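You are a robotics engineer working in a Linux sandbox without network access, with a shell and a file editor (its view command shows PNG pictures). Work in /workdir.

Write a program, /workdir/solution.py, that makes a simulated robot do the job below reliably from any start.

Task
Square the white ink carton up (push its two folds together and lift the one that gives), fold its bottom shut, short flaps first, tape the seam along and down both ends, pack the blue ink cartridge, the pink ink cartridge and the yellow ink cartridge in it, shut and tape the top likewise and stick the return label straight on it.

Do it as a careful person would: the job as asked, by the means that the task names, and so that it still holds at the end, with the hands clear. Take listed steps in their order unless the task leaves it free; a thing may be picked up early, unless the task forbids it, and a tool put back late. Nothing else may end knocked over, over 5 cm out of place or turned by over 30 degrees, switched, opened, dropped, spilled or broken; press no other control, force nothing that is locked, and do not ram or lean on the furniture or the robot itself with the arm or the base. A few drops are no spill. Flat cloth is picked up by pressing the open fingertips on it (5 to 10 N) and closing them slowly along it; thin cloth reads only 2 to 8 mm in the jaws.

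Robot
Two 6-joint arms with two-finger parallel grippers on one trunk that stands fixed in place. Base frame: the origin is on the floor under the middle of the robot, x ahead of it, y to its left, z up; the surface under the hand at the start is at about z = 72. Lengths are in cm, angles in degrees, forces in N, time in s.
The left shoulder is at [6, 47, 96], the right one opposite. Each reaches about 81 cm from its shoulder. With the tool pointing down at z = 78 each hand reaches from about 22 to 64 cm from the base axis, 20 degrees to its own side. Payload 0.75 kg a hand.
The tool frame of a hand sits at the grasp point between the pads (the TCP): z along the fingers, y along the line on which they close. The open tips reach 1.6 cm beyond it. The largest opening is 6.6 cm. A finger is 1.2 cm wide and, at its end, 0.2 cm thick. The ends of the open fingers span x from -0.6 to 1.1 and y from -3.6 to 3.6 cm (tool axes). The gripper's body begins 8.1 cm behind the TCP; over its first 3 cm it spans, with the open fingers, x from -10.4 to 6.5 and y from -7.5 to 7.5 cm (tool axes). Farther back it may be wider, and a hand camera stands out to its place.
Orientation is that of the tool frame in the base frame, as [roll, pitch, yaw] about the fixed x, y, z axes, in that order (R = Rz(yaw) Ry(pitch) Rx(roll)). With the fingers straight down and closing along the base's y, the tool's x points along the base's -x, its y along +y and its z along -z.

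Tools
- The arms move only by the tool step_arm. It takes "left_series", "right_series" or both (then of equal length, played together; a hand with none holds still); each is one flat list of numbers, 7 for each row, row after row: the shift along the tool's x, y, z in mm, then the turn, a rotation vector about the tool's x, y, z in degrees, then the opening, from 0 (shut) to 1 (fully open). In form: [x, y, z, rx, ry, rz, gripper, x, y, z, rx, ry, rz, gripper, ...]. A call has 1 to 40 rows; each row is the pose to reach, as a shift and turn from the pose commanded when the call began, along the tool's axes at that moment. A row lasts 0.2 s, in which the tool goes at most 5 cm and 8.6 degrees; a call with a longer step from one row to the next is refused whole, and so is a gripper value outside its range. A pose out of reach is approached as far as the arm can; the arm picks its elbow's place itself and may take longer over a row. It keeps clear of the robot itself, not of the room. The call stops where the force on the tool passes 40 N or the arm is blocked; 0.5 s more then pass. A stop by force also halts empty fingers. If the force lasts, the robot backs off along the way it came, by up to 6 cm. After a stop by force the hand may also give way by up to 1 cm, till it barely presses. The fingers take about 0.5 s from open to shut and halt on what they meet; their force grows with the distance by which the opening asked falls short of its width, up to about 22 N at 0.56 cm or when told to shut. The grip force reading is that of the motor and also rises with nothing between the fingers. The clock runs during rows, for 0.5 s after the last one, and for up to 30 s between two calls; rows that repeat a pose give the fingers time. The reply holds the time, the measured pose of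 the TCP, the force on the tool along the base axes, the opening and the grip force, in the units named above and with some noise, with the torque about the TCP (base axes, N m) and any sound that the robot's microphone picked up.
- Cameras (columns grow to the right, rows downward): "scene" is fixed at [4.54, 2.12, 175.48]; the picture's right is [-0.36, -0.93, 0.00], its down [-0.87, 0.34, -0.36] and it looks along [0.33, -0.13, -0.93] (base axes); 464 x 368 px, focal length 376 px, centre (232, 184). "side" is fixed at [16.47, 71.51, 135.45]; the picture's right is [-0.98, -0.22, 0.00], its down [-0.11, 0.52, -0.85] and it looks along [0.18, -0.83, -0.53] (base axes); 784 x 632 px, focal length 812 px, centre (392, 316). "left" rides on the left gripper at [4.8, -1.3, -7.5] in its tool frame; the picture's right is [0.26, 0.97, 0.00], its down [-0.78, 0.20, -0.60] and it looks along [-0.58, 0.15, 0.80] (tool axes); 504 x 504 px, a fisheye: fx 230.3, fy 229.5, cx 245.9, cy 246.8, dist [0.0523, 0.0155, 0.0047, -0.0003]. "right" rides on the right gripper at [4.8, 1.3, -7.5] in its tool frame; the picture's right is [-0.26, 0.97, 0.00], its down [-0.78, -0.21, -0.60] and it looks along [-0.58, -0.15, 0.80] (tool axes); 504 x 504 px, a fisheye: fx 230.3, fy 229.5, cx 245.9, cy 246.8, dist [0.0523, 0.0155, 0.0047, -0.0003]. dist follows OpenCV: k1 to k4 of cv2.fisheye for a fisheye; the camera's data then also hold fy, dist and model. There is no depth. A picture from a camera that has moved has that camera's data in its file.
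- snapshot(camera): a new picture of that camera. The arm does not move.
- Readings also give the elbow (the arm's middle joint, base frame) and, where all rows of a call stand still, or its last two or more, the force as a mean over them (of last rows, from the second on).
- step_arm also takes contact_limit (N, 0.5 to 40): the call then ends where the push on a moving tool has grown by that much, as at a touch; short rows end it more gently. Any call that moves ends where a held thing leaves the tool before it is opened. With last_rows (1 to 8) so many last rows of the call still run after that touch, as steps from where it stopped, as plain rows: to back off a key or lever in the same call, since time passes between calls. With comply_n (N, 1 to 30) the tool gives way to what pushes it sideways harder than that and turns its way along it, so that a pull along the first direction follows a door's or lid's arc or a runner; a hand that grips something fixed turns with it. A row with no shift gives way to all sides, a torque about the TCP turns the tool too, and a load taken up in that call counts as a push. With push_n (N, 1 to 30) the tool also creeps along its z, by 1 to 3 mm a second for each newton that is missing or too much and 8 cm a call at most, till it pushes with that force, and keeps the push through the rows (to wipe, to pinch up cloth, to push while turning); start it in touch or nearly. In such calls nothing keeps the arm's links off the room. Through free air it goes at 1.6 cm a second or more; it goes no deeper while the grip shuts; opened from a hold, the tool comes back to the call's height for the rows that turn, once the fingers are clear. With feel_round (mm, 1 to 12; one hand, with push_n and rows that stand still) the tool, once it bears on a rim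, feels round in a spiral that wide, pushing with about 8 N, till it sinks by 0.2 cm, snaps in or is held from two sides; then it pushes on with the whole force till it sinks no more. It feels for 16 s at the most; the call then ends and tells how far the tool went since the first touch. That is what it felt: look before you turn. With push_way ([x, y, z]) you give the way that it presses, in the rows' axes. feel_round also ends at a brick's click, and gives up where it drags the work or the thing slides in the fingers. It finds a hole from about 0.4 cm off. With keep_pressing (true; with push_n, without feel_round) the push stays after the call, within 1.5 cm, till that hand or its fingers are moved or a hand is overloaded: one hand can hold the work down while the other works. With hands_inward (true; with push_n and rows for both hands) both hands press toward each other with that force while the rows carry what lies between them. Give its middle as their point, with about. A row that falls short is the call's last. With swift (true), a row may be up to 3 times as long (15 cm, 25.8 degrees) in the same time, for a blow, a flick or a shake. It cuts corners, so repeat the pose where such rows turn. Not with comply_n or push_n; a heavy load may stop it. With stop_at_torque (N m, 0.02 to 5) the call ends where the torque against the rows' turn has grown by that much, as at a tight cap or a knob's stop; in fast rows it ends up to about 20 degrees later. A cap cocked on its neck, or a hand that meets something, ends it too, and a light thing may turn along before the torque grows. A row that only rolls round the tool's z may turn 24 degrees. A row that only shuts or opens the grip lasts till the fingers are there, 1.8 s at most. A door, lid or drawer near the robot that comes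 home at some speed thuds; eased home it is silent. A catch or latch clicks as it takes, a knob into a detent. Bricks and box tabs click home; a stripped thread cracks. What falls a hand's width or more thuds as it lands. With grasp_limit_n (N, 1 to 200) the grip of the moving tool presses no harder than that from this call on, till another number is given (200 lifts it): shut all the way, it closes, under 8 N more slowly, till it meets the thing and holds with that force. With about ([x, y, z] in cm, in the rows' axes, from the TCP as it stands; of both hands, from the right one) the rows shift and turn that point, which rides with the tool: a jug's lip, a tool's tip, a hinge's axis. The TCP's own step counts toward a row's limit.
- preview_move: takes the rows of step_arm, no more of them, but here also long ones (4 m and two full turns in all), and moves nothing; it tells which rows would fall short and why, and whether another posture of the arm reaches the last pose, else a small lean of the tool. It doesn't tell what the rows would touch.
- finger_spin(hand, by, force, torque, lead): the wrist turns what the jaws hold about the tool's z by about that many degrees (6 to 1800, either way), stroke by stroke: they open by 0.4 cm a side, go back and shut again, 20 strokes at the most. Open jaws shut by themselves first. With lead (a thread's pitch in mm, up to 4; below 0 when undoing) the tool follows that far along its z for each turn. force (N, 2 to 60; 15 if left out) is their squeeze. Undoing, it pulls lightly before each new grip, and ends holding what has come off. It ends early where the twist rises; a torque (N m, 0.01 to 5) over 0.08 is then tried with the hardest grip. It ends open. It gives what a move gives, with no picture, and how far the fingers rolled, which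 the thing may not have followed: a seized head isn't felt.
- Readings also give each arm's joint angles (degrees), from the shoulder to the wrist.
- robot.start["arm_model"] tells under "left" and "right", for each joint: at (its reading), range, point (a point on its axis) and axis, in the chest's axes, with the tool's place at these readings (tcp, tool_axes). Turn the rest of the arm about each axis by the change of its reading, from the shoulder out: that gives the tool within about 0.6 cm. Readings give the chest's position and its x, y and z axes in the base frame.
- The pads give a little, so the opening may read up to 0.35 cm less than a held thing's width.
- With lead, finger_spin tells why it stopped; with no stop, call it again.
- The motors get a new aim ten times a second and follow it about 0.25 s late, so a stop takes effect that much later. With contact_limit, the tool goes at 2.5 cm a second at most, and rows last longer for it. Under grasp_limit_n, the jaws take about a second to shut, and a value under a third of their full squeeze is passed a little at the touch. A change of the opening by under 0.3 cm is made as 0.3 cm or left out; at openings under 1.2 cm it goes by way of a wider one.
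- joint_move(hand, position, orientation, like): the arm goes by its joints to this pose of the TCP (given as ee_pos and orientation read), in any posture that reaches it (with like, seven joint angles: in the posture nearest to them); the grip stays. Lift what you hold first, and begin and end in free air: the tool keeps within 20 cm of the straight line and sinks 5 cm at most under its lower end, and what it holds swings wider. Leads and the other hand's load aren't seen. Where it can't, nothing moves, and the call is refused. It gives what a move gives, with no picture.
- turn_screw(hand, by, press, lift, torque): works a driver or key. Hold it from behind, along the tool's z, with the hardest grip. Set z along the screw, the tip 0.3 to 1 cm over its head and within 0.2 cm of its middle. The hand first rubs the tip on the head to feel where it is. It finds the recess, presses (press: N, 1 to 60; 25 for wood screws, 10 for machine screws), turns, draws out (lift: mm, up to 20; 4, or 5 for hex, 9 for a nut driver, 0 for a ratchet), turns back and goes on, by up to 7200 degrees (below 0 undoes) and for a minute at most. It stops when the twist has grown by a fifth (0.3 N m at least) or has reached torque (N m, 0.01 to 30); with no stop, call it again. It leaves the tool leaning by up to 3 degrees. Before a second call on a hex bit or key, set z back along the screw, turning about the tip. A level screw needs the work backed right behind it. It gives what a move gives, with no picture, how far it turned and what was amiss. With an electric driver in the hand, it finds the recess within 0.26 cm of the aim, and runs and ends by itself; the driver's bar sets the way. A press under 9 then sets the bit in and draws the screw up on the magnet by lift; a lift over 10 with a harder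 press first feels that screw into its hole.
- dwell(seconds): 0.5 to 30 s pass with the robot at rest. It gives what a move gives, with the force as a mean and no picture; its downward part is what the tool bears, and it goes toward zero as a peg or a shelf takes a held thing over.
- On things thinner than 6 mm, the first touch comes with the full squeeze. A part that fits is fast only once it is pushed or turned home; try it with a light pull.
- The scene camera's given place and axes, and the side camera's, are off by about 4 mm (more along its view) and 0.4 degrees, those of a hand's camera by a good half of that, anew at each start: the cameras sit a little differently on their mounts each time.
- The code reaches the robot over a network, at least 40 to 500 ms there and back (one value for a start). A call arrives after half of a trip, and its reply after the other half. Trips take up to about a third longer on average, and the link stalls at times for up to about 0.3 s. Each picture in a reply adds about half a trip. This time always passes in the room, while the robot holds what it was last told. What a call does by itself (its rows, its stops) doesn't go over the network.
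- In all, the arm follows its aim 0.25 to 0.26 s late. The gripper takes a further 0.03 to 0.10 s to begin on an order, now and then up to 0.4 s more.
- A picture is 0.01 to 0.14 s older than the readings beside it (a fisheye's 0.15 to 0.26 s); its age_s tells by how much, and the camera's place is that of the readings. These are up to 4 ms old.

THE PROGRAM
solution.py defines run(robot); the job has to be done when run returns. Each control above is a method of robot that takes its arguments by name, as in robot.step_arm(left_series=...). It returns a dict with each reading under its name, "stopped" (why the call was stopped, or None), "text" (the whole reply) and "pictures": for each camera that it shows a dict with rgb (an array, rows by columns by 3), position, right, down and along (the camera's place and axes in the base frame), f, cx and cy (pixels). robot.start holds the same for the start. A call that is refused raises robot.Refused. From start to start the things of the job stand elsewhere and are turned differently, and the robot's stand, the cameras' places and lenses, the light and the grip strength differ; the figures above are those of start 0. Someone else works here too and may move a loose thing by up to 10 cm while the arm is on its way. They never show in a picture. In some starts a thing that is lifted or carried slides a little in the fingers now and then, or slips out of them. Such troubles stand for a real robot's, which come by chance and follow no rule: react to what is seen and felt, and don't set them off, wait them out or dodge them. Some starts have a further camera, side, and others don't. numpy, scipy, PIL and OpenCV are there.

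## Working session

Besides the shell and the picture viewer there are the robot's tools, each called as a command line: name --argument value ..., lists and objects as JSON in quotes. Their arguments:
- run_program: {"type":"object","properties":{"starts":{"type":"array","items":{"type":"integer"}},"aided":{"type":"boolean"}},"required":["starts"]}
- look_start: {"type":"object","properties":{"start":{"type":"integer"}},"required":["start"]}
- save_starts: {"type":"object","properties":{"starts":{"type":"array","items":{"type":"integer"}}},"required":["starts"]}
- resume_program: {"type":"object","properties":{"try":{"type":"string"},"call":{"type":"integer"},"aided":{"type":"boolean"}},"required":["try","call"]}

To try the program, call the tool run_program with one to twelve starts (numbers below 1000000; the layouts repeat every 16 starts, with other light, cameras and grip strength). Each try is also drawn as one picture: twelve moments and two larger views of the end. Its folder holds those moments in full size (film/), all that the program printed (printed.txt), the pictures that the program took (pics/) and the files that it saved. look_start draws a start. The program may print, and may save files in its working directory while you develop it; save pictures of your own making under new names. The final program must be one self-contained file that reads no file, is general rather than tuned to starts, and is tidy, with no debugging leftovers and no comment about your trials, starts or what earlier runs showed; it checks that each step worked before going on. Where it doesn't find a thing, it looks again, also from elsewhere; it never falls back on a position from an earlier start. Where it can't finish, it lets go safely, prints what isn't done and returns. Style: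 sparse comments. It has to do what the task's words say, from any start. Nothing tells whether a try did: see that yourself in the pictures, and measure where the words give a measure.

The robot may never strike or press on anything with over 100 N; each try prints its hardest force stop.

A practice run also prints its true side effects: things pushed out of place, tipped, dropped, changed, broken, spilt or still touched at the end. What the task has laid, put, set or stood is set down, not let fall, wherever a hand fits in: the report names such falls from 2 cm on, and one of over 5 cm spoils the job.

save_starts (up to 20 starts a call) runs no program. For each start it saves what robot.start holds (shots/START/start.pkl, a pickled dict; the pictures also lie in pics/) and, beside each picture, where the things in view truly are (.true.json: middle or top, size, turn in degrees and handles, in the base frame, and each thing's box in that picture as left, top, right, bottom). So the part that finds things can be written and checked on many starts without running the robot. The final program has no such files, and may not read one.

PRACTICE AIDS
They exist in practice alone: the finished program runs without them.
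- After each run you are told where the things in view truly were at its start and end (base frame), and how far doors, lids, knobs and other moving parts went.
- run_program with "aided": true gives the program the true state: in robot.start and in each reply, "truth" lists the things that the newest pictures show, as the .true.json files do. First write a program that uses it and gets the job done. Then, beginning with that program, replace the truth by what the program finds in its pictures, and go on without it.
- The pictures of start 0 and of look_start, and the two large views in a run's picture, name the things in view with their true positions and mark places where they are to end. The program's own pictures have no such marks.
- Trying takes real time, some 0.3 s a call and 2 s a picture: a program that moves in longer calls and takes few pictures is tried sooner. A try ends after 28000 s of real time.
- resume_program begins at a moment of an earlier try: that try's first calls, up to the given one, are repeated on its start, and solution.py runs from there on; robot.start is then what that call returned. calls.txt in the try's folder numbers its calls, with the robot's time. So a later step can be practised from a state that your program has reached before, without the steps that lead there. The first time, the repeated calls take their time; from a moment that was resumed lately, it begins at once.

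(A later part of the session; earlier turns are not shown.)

View /tmp/a.png

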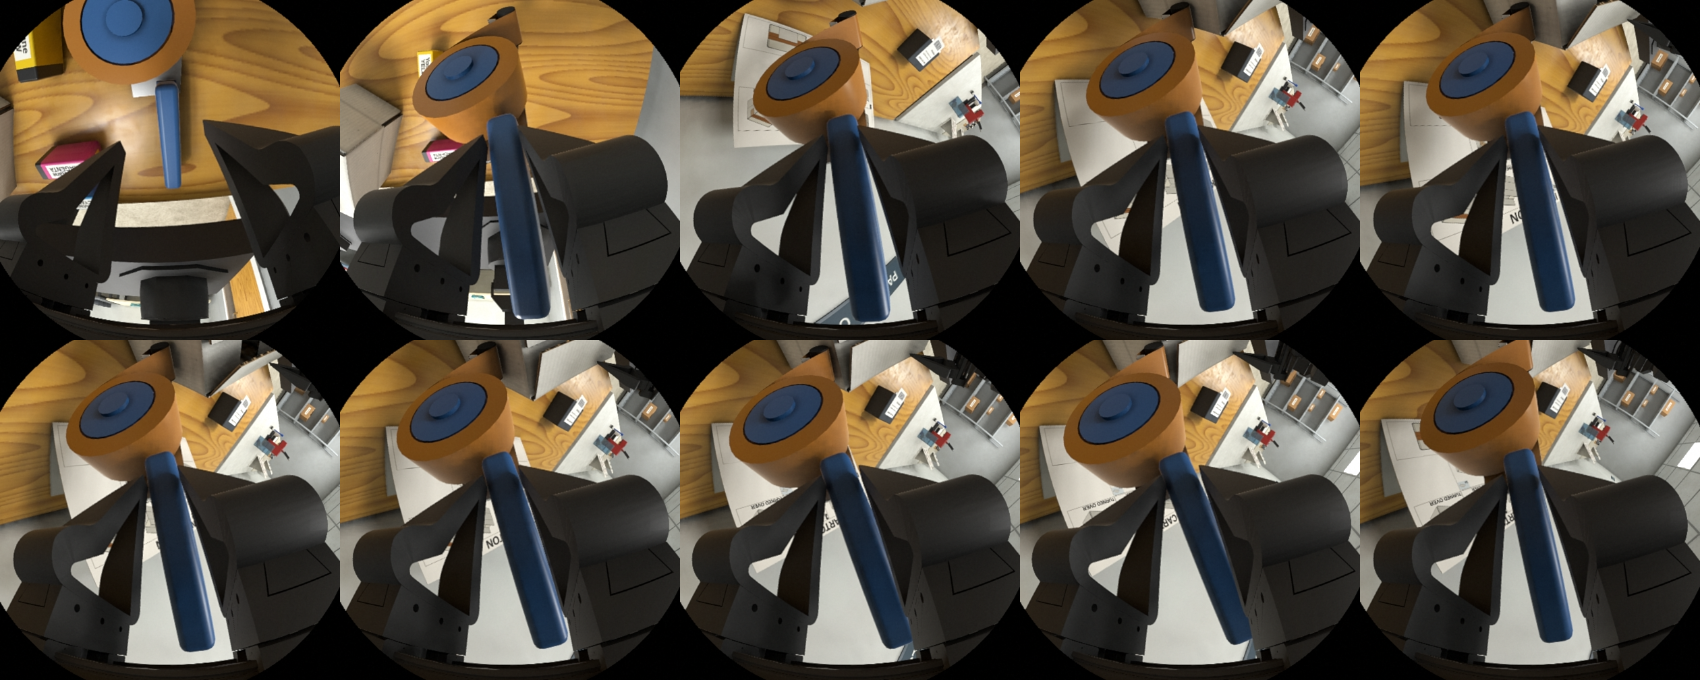

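```bash
cd /workdir; wc -l dev/lib.py dev/rig.py dev/calib.py dev/see.py dev/find.py dev/things.py dev/job.py; cat dev/go.sh; cat dev/e61.py
```

```text
  170 dev/lib.py
  390 dev/rig.py
  123 dev/calib.py
   87 dev/see.py
  127 dev/find.py
  278 dev/things.py
  868 dev/job.py
 2043 total
#!/bin/bash
cd /workdir; cat dev/lib.py dev/rig.py dev/calib.py dev/see.py dev/find.py dev/things.py dev/job.py dev/dbg.py dev/explain.py dev/truth.py "$@" > solution.py; python3 -m py_compile solution.py
def run(robot):
    for k, n in ((1, 10), (2, 7), (3, 6), (4, 4), (5, 12), (6, 6), (7, 6), (8, 4)):
        STEPS[k] = (*STEPS[k][:2], n)
    rig = Rig(robot)
    for k, (name, step, rounds) in enumerate(STEPS):
        print('####', k, name)
        def timed(rig):
            if time.time() - T0 > 4300: raise Failed('real time')
            return step(rig)
        try: persist(rig, timed, rounds)
        except Failed as why: return print('FAILED', why)
        if k in (3, 7): peek(rig)
        rig.save('after %d' % k)
```

```bash
cd /workdir; sed -n 1,420p dev/job.py
```

```text
def on_flap(hinge, angle, radius, off=0.35, along=0.):
    return apply(hinge, rot(Y, -angle) @ [off, along, radius])


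def both(function):
    return {hand: function(hand) for hand in HANDS}


def series(stages):
    return both(lambda hand: [stage[hand] for stage in stages])


def lagging(rig, hands, limit):
    return any(np.linalg.norm(rig.arms[hand].lag) > limit for hand in hands)


def clear_way(rig, flat):
    """Frames through which the flat carton can slide to where the hands can open it."""
    rim, finger = apply(inverse(flat.frame), box_points(flat.box(), 2)), box_points(span([-5, -32, 3], [-0.5, -26, 5]), 2)
    lack = lambda frame, points, room: max(0, room - min(clearance(apply(frame, points), box) for box in rig.boxes('carton')))
    frames = lambda x, y, yaw, first: [flat.frame, shifted(flat.frame, first * Y), placed(x, y, TABLE, yaw)]

    def dislike(x, y, yaw, first):
        A, B, C = frames(x, y, yaw, first)
        crowded = 3 * max(lack(blend(B, C, s), rim, 1.5) for s in np.linspace(0.15, 1, 6)) + lack(C, rim, 2.5) + lack(C, finger, 1)
        return crowded + (3 * abs(x - CLEAR[0]) + abs(y - CLEAR[1]) / 2 + abs(yaw - CLEAR[2]) / 3 + abs(first) / 2) / 4

    return frames(*min(itertools.product((48, 48.5, 49, 49.5), range(0, 11), range(-9, 7, 3), (0, 2, -2)), key=lambda place: dislike(*place)))


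def draw(rig, flat, way):
    """Slides the flat carton with a hand pressing on either end."""

    def path(hand, y, height):
        def pressing(*orientation):
            tool = lambda frame, z: frame @ tip_pose([-1, y, height + z], toward(*orientation))
            return {hand: [tool(way[0], 9), *[tool(frame, 0) for frame in way], tool(way[-1], 9)]}

        return pressing(*choose(rig, itertools.product(range(0, 360, 20), (5, 14), (0, 180)), pressing, rig.room('carton'), 0.5)[0])[hand]

    paths = {'left': path('left', 8, 0.8), 'right': path('right', -22.5, 1.1)}
    to = lambda *numbers: both(lambda hand: [paths[hand][k] for k in numbers])
    approach(rig, flat, 0.5, **paths)
    rig.go(**to(1), speed=1.2, hold=0)
    rig.go(**to(1), push=both(lambda hand: -5 * Z), hold=1)
    rig.go(**to(2, 3), speed=0.8, turn=2, hold=2)
    trace(rig, 'drawn')
    rig.go(**to(3), push=both(lambda hand: 0 * Z), hold=0)
    rig.go(**to(4), hold=0)
    rig.things['carton'] = Flat(*way[-1][:2, 3], heading(way[-1][:3, 0]))


def squeeze(rig, flat):
    """Pins the lower layer by its flap's jutting edge, pushes the right fold toward the left one and lifts it with a finger's pad."""
    level, shove, inward = (0.72, 0.5, 0.95)[rig.count['squeezes'] % 3], 0.7, flat.frame[:3, 1]

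    def lifter(lean, roll):
        places = [(2, 1.3, 12, 20), (2, 1.3, 2, 20), (2, 1.3, 0, 20), (2, -0.1, 0, 20), (10, -0.2, 0, 22), (24, -0.3, 0, 25), (45, -0.3, -0.4, 28),
                  (70, 0, -0.9, 28), (95, 0, -1.2, 28), (40, 3, 8, 25)]
        return {'right': [flat.frame @ tip_pose(flat.rise(skew) + [shove - 3.5, -11.1 - out, up - 0.65], rot(Y, -lean) @ toward(90, tilt, roll),
                                                TIP - 3.3 * sin(roll) * Y) for skew, out, up, tilt in places]}

    def pin(*orientation):
        places = [(-1, 10), (-1, 2.5), (-1, level), (shove, level), (shove + 0.4, 0.45), (-1, 10)]
        return {'left': [flat.frame @ tip_pose([x - LENGTH, -0.5, z], toward(*orientation)) for x, z in places]}

    option, cost = choose(rig, itertools.product((0, 10, 20), (90, -90)), lifter, rig.room('carton'), 1, dislike=lambda lean, roll: lean / 50)
    right = lifter(*option)['right']
    boxes = [*rig.room('carton'), span([shove - LENGTH, -12, 0], [LENGTH, 13, 16], flat.frame), *hand_boxes(right[3]), *hand_boxes(right[8])]
    option, more = choose(rig, itertools.product(range(-20, 11, 5), (44, 45, 46, 47), (90, -90)), pin, boxes, spared=3, margin=1,
                          dislike=lambda azimuth, tilt, roll: abs(azimuth) / 50)
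    left = pin(*option)['left']
    if max(cost, more) > 1.6 and max(np.divide(gap(flat.frame, (way := clear_way(rig, flat))[-1]), [1, 4])) > 1:
        return draw(rig, flat, way)
    rig.swing(left=left, right=right, grip={'left': 0, 'right': 1})
    confirm(rig, flat)
    rig.count['squeezes'] += 1
    rig.go(left=left[1], right=right[1], speed=1.5)
    rig.learn(*HANDS)
    rig.go(left=left[2:4], speed=0.5, hold=0)
    rig.go(left=left[4], speed=0.1, push={'left': -10 * Z}, hold=1)
    trace(rig, 'pinned', 'side scene left')
    rig.go(right=[right[2], blend(right[2], right[3], 0.7)], speed=0.5, hold=1)
    rig.press(rig.right, rig.right.at, inward, 1.5, 6)
    right = [shifted(T, np.clip(inward @ (rig.right.at - right[3])[:3, 3], -0.5, 1.2) * inward) for T in right]
    trace(rig, 'touch')
    rig.go(right=right[4:6], speed=0.5, hold=0)
    trace(rig, 'a24', 'side scene')
    rig.go(right=right[6:9], push={'right': inward}, speed=0.8, hold=8)
    trace(rig, 'a95', 'side scene')
    rig.go(right=[right[7], right[6], right[9]], push={'right': 0 * Z}, speed=1.2, hold=0)
    rig.go(left=left[5], push={'left': 0 * Z}, speed=1.5, hold=0)
    rig.things['carton'] = flat.at([*flat.numbers[:3], 38])


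def stand(rig, flat):
    """Tips the half open carton over its far end by its upper flap, lifts it and stands it on that end."""
    depth, edge = 3, flat.frame @ pose(LENGTH * X)
    pinch = flat.rise() * [0, 0.5, 1] + [depth - 2 * LENGTH, 0, -0.15]
    tipped = lambda pitch: apply(edge, rot(Y, pitch) @ pinch)

    def stages(slant, dip, roll, turn):
        tool = lambda p, pitch, frame=edge: tip_pose(p, frame[:3, :3] @ rot(Y, pitch) @ toward(slant, 90, roll))
        end = placed(SPOT[0], -6, TABLE + 2 * LENGTH - depth, turn)
        outside, down = tipped(0) - (depth + 0.5) * edge[:3, 0], apply(end, [5.3, 0, 0.3])
        return {'right': [tool(outside + 9 * Z, dip), tool(outside + 0.5 * Z, dip), tool(tipped(0), dip), tool(tipped(0.6 * dip), dip), tool(tipped(dip + 2), dip),
                          tool(tipped(dip) * [1, 1, 0] - 2 * X + (down[2] + 1) * Z, dip + 12),
                          tool((tipped(dip) + down) / 2 * [1, 1, 0] - X + (down[2] + 5) * Z, 62, blend(edge, end, 0.5)),
                          tool(down + 4 * Z, 90, end), tool(down, 90, end), tool(down + 6 * Z, 90, end)]}

    option, _ = choose(rig, itertools.product(range(0, 36, 5), (18, 22, 26, 30), (90, -90), range(-20, 21, 10)), stages, rig.room('carton'), 0.9,
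                       dislike=lambda slant, dip, roll, turn: (slant / 40)**4 + dip / 50 + abs(turn) / 50)
    path = stages(*option)['right']
    approach(rig, flat, 0.9, right=path)
    rig.go(right=path[1:3], speed=1, hold=1)
    trace(rig, 'astride', 'side scene')
    rig.go(right=path[3], speed=0.6, grip={'right': 0.3}, ease=True, hold=0)
    rig.go(right=path[4], speed=0.6, grip={'right': 0}, ease=True)
    trace(rig, 'pinched', 'side scene')
    rig.go(right=path[5:8], speed=1.5, turn=4)
    rig.learn('right')
    trace(rig, 'hang', 'side scene')
    rig.go(right=path[8], speed=0.5, hold=1)
    trace(rig, 'down')
    rig.jaws(right=0.4)
    rig.go(right=path[9], hold=0)
    rig.things['carton'] = Carton('down', SPOT[0], -6, 90 + option[3], 45)


def half_corner(diagonal, skew):
    return (skew if diagonal > 0 else 180 - skew) / 2


def corner_opening(diagonal, skew, reach=3.3):
    return reach * sin(half_corner(diagonal, skew)) / 3.3


def corner_grips(frame, diagonal, skew, depth, tilt, slant=0, roll=0, back=0., reach=3.3):
    """Both hands with their open jaws astride opposite upright edges, so far below the frame; the tips bear within reach of them."""
    half = half_corner(diagonal, skew)
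    edge = placed(*HALF[0] * X + diagonal * HALF[1] * rot(Z, skew) @ X - depth * Z, diagonal * half)
    point = [CARD / 2 / sin(half) - reach * cos(half) * cos(slant), reach * sin(half)**2 / cos(half) * sin(slant), 0]
    grip = edge @ tip_pose(point + (back + 0.55 * cos(tilt)) * rot(Z, slant) @ X, toward(180 + slant, tilt, roll))
    return both(lambda hand: frame @ FACING[hand] @ grip)


def diagonal_heading(diagonal, skew=90):
    return heading(HALF[0] * X + diagonal * HALF[1] * rot(Z, skew) @ X)


def overbend(rig, carton):
    """Pushes two upright edges toward each other, past square, so that the walls spring back to square. A sharp edge jams if taken deep."""
    diagonal = 1 if carton.skew < 100 else -1
    reach = lambda skew: np.interp(half_corner(diagonal, skew), [27, 47, 62], [1.4, 1.9, 3.3])
    angle = 55 if diagonal < 0 else 138 + 4 * (carton.skew > 70)
    skews = [*np.linspace(carton.skew, angle, 5), (angle + 90) / 2, 90 - 4 * diagonal]
    line = placed(*carton.frame[:3, 3], carton.yaw + diagonal_heading(diagonal, carton.skew))
    end = placed(*SPOT + [-1, 1], line[2, 3], np.clip(heading(line[:3, 0]) % 360, 68, 116))

    def stages(tilt, slant):
        def grips(skew, part, back=0):
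            frame = blend(line, end, min(1, part / 4)) @ pose(R=rot(Z, -diagonal_heading(diagonal, skew)))
            return corner_grips(frame, diagonal, skew, 4.5, tilt, slant, back=back, reach=reach(skew))

        return series([grips(carton.skew, 0, 6), *map(grips, skews, range(7)), grips(skews[-1], 7, 5)])

    option, cost = choose(rig, itertools.product((45, 55, 65, 75), range(-30, 31, 10)), stages, rig.room('carton'), 0.8,
                          dislike=lambda tilt, slant: abs(slant) / 20 + (tilt < 50))
    if cost > 6:
        return carry(rig, carton, [*SPOT, 95 - diagonal_heading(diagonal, carton.skew)])
    path = stages(*option)
    opening = lambda skew, more=0.: both(lambda hand: min(1, corner_opening(diagonal, skew, reach(skew)) + more))
    approach(rig, carton, opening(carton.skew, 0.4)['left'], **path)
    rig.go(**both(lambda hand: path[hand][1]), speed=1, hold=1)
    rig.learn(*HANDS)
    rig.jaws(**opening(carton.skew, 0.03), wait=1)
    trace(rig, 'astride')
    for k, skew in enumerate(skews[1:], 2):
        went = rig.go(**both(lambda hand: path[hand][k]), grip=opening(skew), ease=True, speed=0.6, turn=3, hold=18 * (k == 5))
        trace(rig, 'skew%d' % skew, '')
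        if not went or lagging(rig, HANDS, 3.5):
            break
    rig.jaws(left=1, right=1, wait=1)
    rig.go(**both(lambda hand: path[hand][-1]), hold=0)
    rig.things['carton'] = carton.at([*end[:2, 3], heading(end[:3, 0]) - diagonal_heading(diagonal), 90])


def squared(carton):
    return 78 < carton.skew < 103


def square_up(rig):
    carton = find(rig, rig.things['carton'], Flat(*SPOT, 0, 35))
    if isinstance(carton, Carton):
        return squared(carton) or overbend(rig, carton)
    return stand(rig, carton) if carton.skew > 24 else squeeze(rig, carton)


def flip(rig, carton):
    """Turns the carton over about a diagonal, clamped between both hands."""
    depth, line = 4.75, carton.yaw + diagonal_heading(-1, carton.skew)
    start = carton.frame @ pose(-depth * Z)

    def frames(x, y, sense, way):
        turned = lambda part, z: pose([x, y, z], rot(rot(Z, way) @ X, 180 * sense * part) @ rot(Z, way - line) @ start[:3, :3])
        return [turned(0, start[2, 3]), *[turned(part, np.interp(part, [0, 0.6, 1], [90.5, 91.5, 80])) for part in np.linspace(0, 1, 9)], turned(1, 77.3)]

    def stages(tilt, *place):
        tilts = [tilt, *(90 + (tilt - 90) * np.cos(np.linspace(0, math.pi, 9))), 180 - tilt]
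        grips = lambda frame, tilt, back=0: corner_grips(frame, -1, carton.skew, 0, tilt, roll=180, back=back)
        way = frames(*place)
        return series([grips(start, tilt, 6), grips(start, tilt), *map(grips, way, tilts), grips(way[-1], tilts[-1], 4)])

    option, _ = choose(rig, itertools.product((55, 62, 70), (40, 43), (-7, -4, -1), (1, -1), (80, 90, 100)), stages, rig.room('carton'), 0.7,
                       dislike=lambda tilt, x, y, sense, way: (70 - tilt) / 30 + abs(y + 4) / 20 + (100 - way) / 100)
    path = stages(*option)
    part = lambda first, last: both(lambda hand: path[hand][first:last])
    clamp = lambda way, force: {'left': -force * rot(Z, way) @ X, 'right': force * rot(Z, way) @ X}
    approach(rig, carton, 0.7, **path)
    rig.go(**part(1, 2), speed=1, hold=0)
    rig.go(**part(1, 2), push=clamp(line, 10), hold=1)
    rig.go(**part(2, 3), push=clamp(option[-1], 11), speed=1.2, turn=3, hold=1)
    trace(rig, 'clamped')
    rig.go(**part(3, 4), speed=1, hold=1)
    trace(rig, 'up', 'side scene')
    rig.go(**part(4, 12), speed=1.5, turn=5, hold=1)
    trace(rig, 'over', 'side scene')
    rig.go(**part(12, 13), speed=0.6, hold=1)
    trace(rig, 'down')
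    rig.go(**part(12, 13), push=clamp(0, 0), hold=1)
    rig.go(**part(13, 14), speed=1.5, hold=0)
    end = frames(*option[1:])[-1]
    rig.things['carton'] = Carton('up', *end[:2, 3], heading(end[:3, 0]), 180 - carton.skew)


def turn_over(rig):
    carton = find(rig, rig.things['carton'])
    unturned = Carton('down', *carton.numbers[:4], 90, 90, 90, 90)
    if carton.way == 'up' and taped(unturned, carton.view):
        carton = find(rig, unturned)
    return carton.way == 'up' or flip(rig, carton)


def astray(carton, place=WORKING, slack=1.):
    return np.linalg.norm(carton.middle - place[:2]) > 2 * slack or abs(carton.yaw - place[2]) > 6 * slack


def carry(rig, carton, place):
    """Lifts the open carton by a long flap and sets it down at a place; sliding would skew it."""

    def plan(hand):
        def stages(side, along, lean, roll, turn):
            pinch = inverse(carton.frame) @ carton.hinge(HANDS[side], 'long') @ tip_pose([0, along, FLAP - 3], toward(90, lean, roll))
            tool = lambda s, z: placed(*carton.middle + s * (place[:2] - carton.middle), carton.frame[2, 3] + z, carton.yaw + s * turn) @ pinch
            return {hand: [tool(0, 6), tool(0, 0), *[tool(s, 2) for s in np.linspace(0, 1, 6)], tool(1, 0), tool(1, 5)]}

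        turns = wrap(place[2] - carton.yaw, 180) * np.array([1, 0.5])
        option, cost = choose(rig, itertools.product((0, 1), (0, -3, 3), range(-24, 25, 8), (0, 180), [*turns, turns[0] - 180 * np.sign(turns[0])]), stages,
                              rig.room('carton'), 0.7, dislike=lambda side, along, lean, roll, turn: abs(along) / 10 + abs(lean) / 80 + 2 * (turn == turns[1] != 0))
        return cost, hand, stages(*option)[hand], option[-1]

    _, hand, path, turn = min(map(plan, HANDS))
    approach(rig, carton, 0.7, **{hand: path})
    rig.go(**{hand: path[1]}, speed=1.2, hold=1)
    rig.jaws(**{hand: 0})
    rig.go(**{hand: path[2:-2]}, speed=1.2, turn=4, hold=1)
    trace(rig, 'carried', '')
    rig.go(**{hand: path[-2]}, speed=0.5, hold=1)
    rig.jaws(**{hand: 0.4})
    rig.go(**{hand: path[-1]}, hold=0)
    rig.things['carton'] = carton.at([*place[:2], carton.yaw + turn])


def steer(rig, carton, place=WORKING):
    """Turns and slides the carton toward a place by its edges."""
    turn = place[2] - carton.yaw

    def stages(diagonal, part, tilt, slant):
        end = carton.at([*place[:2], carton.yaw + part * turn]).frame
        grips = lambda frame, back=0: corner_grips(frame, diagonal, carton.skew, 2.5, tilt, slant, back=back)
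        return series([grips(carton.frame, 4), *[grips(blend(carton.frame, end, s)) for s in np.linspace(0, 1, 4)], grips(end, 4)])

    tilts = (60, 70) if min(carton.bent.values()) < -20 else (40, 50, 60)
    option, _ = choose(rig, itertools.product((1, -1), np.linspace(0, 1, 21), tilts, (0, -20, 20)), stages, rig.room('carton'), 0.7,
                       dislike=lambda diagonal, part, tilt, slant: abs(turn) * (1 - part) / 5 + abs(slant) / 80)
    path = stages(*option)
    approach(rig, carton, corner_opening(option[0], carton.skew), **path)
    rig.go(**both(lambda hand: path[hand][1]), speed=1, hold=1)
    rig.go(**both(lambda hand: path[hand][2:-1]), speed=1.2, turn=3, hold=1)
    trace(rig, 'steered', '')
    rig.go(**both(lambda hand: path[hand][-1]), grip=both(lambda hand: 1), hold=1)
    rig.things['carton'] = carton.at([*place[:2], carton.yaw + option[1] * turn])


def fingertip(rig, hand, points, boxes, allowed, spared=2.4):
    """Poses that lead shut fingertips along some points."""
    shifts = np.array([pose(point) for point in points])

    def along(*orientation):
        return {hand: shifts @ tip_pose([0, 0, 0], toward(*orientation))}

    option, _ = choose(rig, [o for o in ORIENTATIONS if allowed(toward(*o)[:, 2])], along, boxes, spared=spared,
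                       dislike=lambda azimuth, tilt, roll: tilt / 200)
    return list(along(*option)[hand])


def splay(rig, carton, kind):
    """Bends a pair of flaps outward to make room for the hand."""
    angle = {'long': 75, 'short': 90}[kind]

    def path(hand):
        points = [on_flap(carton.hinge(hand, kind), a, 6, -0.4) for a in np.linspace(35, -angle, 5)]
        boxes = [*rig.room('carton'), carton.beyond(hand, kind), carton.box(flaps=False), *carton.flaps(OTHER[kind])]
        return fingertip(rig, hand, [points[0] + 5 * Z, *points, points[-1] + 4 * Z, points[-1] + 10 * Z], boxes, lambda z: z[2] < -0.85)

    paths = both(path)
    approach(rig, carton, 0, **paths)
    rig.go(**both(lambda hand: paths[hand][1:-2]), speed=1.2)
    rig.wait(6)
    rig.go(**both(lambda hand: paths[hand][-2:]), speed=1.5)
    carton.bend(**{kind: -0.5 * angle})
    trace(rig, 'splayed')


def pinch(rig, carton, kind, hands):
    """Holds the empty carton by upright flaps, lest it slide; held at both ends it is square."""

    def path(hand):
        def stages(along, lean, roll):
            return {hand: [carton.hinge(hand, kind) @ tip_pose([0, along, FLAP + z], toward(90, lean, roll)) for z in (2.5, -3)]}

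        option, _ = choose(rig, itertools.product((0, -2, 2), range(-32, 33, 8), (0, 180)), stages,
                           [*rig.room('carton'), *carton.flaps(OTHER[kind]), carton.beyond(hand, kind)], 0.8,
                           dislike=lambda along, lean, roll: abs(along) / 10 + abs(lean) / 80)
        return stages(*option)[hand]

    paths = {hand: path(hand) for hand in hands}
    approach(rig, carton, 0.8, **paths)
    rig.go(**{hand: paths[hand][1] for hand in hands}, speed=1.2, hold=1)
    rig.jaws(**{hand: 0 for hand in hands})
    trace(rig, 'pinched')


def let_go(rig, hand):
    rig.jaws(**{hand: 0.5}, wait=2)
    rig.go(**{hand: shifted(rig.arms[hand].goal, 5 * Z)}, hold=0)


def fold(rig, carton, kind, hands, angle, along=0., give=0 * Z):
    """Pushes flaps over with the fingertips, which stay on them. Where the carton gives way, the other hand follows it."""
    follower = {hand: shifted(rig.arms[hand].goal, give) for hand in HANDS if hand not in hands}

    def path(hand):
        hinge, start = carton.hinge(hand, kind), min(0, carton.bent[hand, kind])
        arc = zip(np.linspace(start - 10, angle, 6), np.linspace(6, 5 + 0.6 * (kind == 'long'), 6), (0, 0.4, 0.8, 1, 1, 1))
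        points = [on_flap(hinge, a, r, along=along if hand == 'left' else -along) + part * give for a, r, part in ((start - 30, 11, 0), (start - 25, 8, 0), *arc)]
        boxes = [*rig.room('carton'), *([carton.box(flaps=False)] if kind == 'long' else carton.walls() + carton.flaps('long'))]
        boxes += hand_boxes(follower[OTHER[hand]]) if follower else [carton.beyond(hand, kind)]
        return fingertip(rig, hand, points, boxes, lambda z: z @ hinge[:3, 0] < (0.47 if start < -20 else 0.2) * z[2])

    paths = {hand: path(hand) for hand in hands}
    rig.swing(**paths, grip={hand: 0 for hand in hands})
    rig.learn(*hands)
    if len(hands) > 1:
        confirm(rig, carton)
    rig.go(**{hand: paths[hand][1:5] for hand in hands}, speed=1.2, hold=0)
    trace(rig, 'half', '')
    rig.go(**{hand: paths[hand][5:] for hand in hands}, **(follower if give.any() else {}), speed=1.2)
    trace(rig, 'folded', 'side scene')
    carton.bent.update({(hand, kind): 50 for hand in hands})
    if kind == 'long' and lagging(rig, hands, 3.5):
        carton.bend(short=55, long=15)
        raise Again('a long flap is caught on a short one')


def withdraw(rig, carton, kind, hands):
    """Lets folded flaps come up gently."""
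    path = lambda hand: [tip_pose(on_flap(carton.hinge(hand, kind), a, r), rig.arms[hand].goal[:3, :3]) for a, r in ((60, 6), (35, 7.5), (20, 11))]
    rig.go(**{hand: path(hand) for hand in hands}, push={hand: 0 * Z for hand in hands}, speed=1.5, hold=0)


def crease(rig, carton, hand):
    """Pinches a folded short flap against its wall, so that it stays down; gives the hand's way out, and to the wall's outside."""
    hinge = carton.hinge(hand, 'short')

    def stages(azimuth, tilt, along):
        places = ((0.6, 9, 10), (0.4, 3.6, 4), (1.7, 0.3, 0), (1.7, -2.7, 0), (0.5, -2.7, 0), (2.2, -0.6, 0), (2.2, 2.5, 0), (1.5, 9.5, 10),
                  (-1.3, 2.5, 0), (-1.3, -2, 0))
        return {hand: [hinge @ tip_pose([-inside, along, z], toward(azimuth, tilt + more)) for inside, z, more in places]}

    options = itertools.product([side + turn for side in (90, -90) for turn in (-20, -10, 0, 10, 20)], (0, 8, 16), (-2, -1, 0, 1, 2))
    option, _ = choose(rig, options, stages, [*rig.room('carton'), *carton.flaps('long'), *hand_boxes(rig.arms[OTHER[hand]].goal)], 1,
                       dislike=lambda azimuth, tilt, along: abs(abs(azimuth) - 90) / 100 + abs(along) / 20)
    *down, shut, loose, free, clear, over, behind = stages(*option)[hand]
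    rig.swing(**{hand: [*down, shut]}, grip={hand: 1})
    rig.learn(hand)
    rig.go(**{hand: down[1:]}, speed=1.2, push={hand: -4 * Z}, hold=1)
    trace(rig, 'astride', '')
    if lagging(rig, [hand], 1.9):
        raise Again('a finger has met the rim')
    rig.go(**{hand: shut}, speed=0.3, grip={hand: 0.26}, ease=True)
    trace(rig, 'creased', 'side scene')
    rig.wait(5)
    rig.go(**{hand: loose}, speed=0.5, grip={hand: 1}, ease=True, push={hand: 0 * Z}, hold=1)
    carton.bent[hand, 'short'] = 95
    return [free, clear], [free, over, behind]


def shut_short(rig, carton):
    """Folds and creases the bottom's short flaps in turn, while the other hand backs the carton."""
    upright = [hand for hand in HANDS if carton.bent[hand, 'short'] < 20]
    if 'right' not in upright:
        hand = min(HANDS, key=lambda hand: carton.bent[hand, 'short'])
        rig.go(**{hand: crease(rig, carton, hand)[0]}, hold=0)
        return
    pinch(rig, carton, 'short', upright)
    if 'left' in upright:
        let_go(rig, 'left')
```

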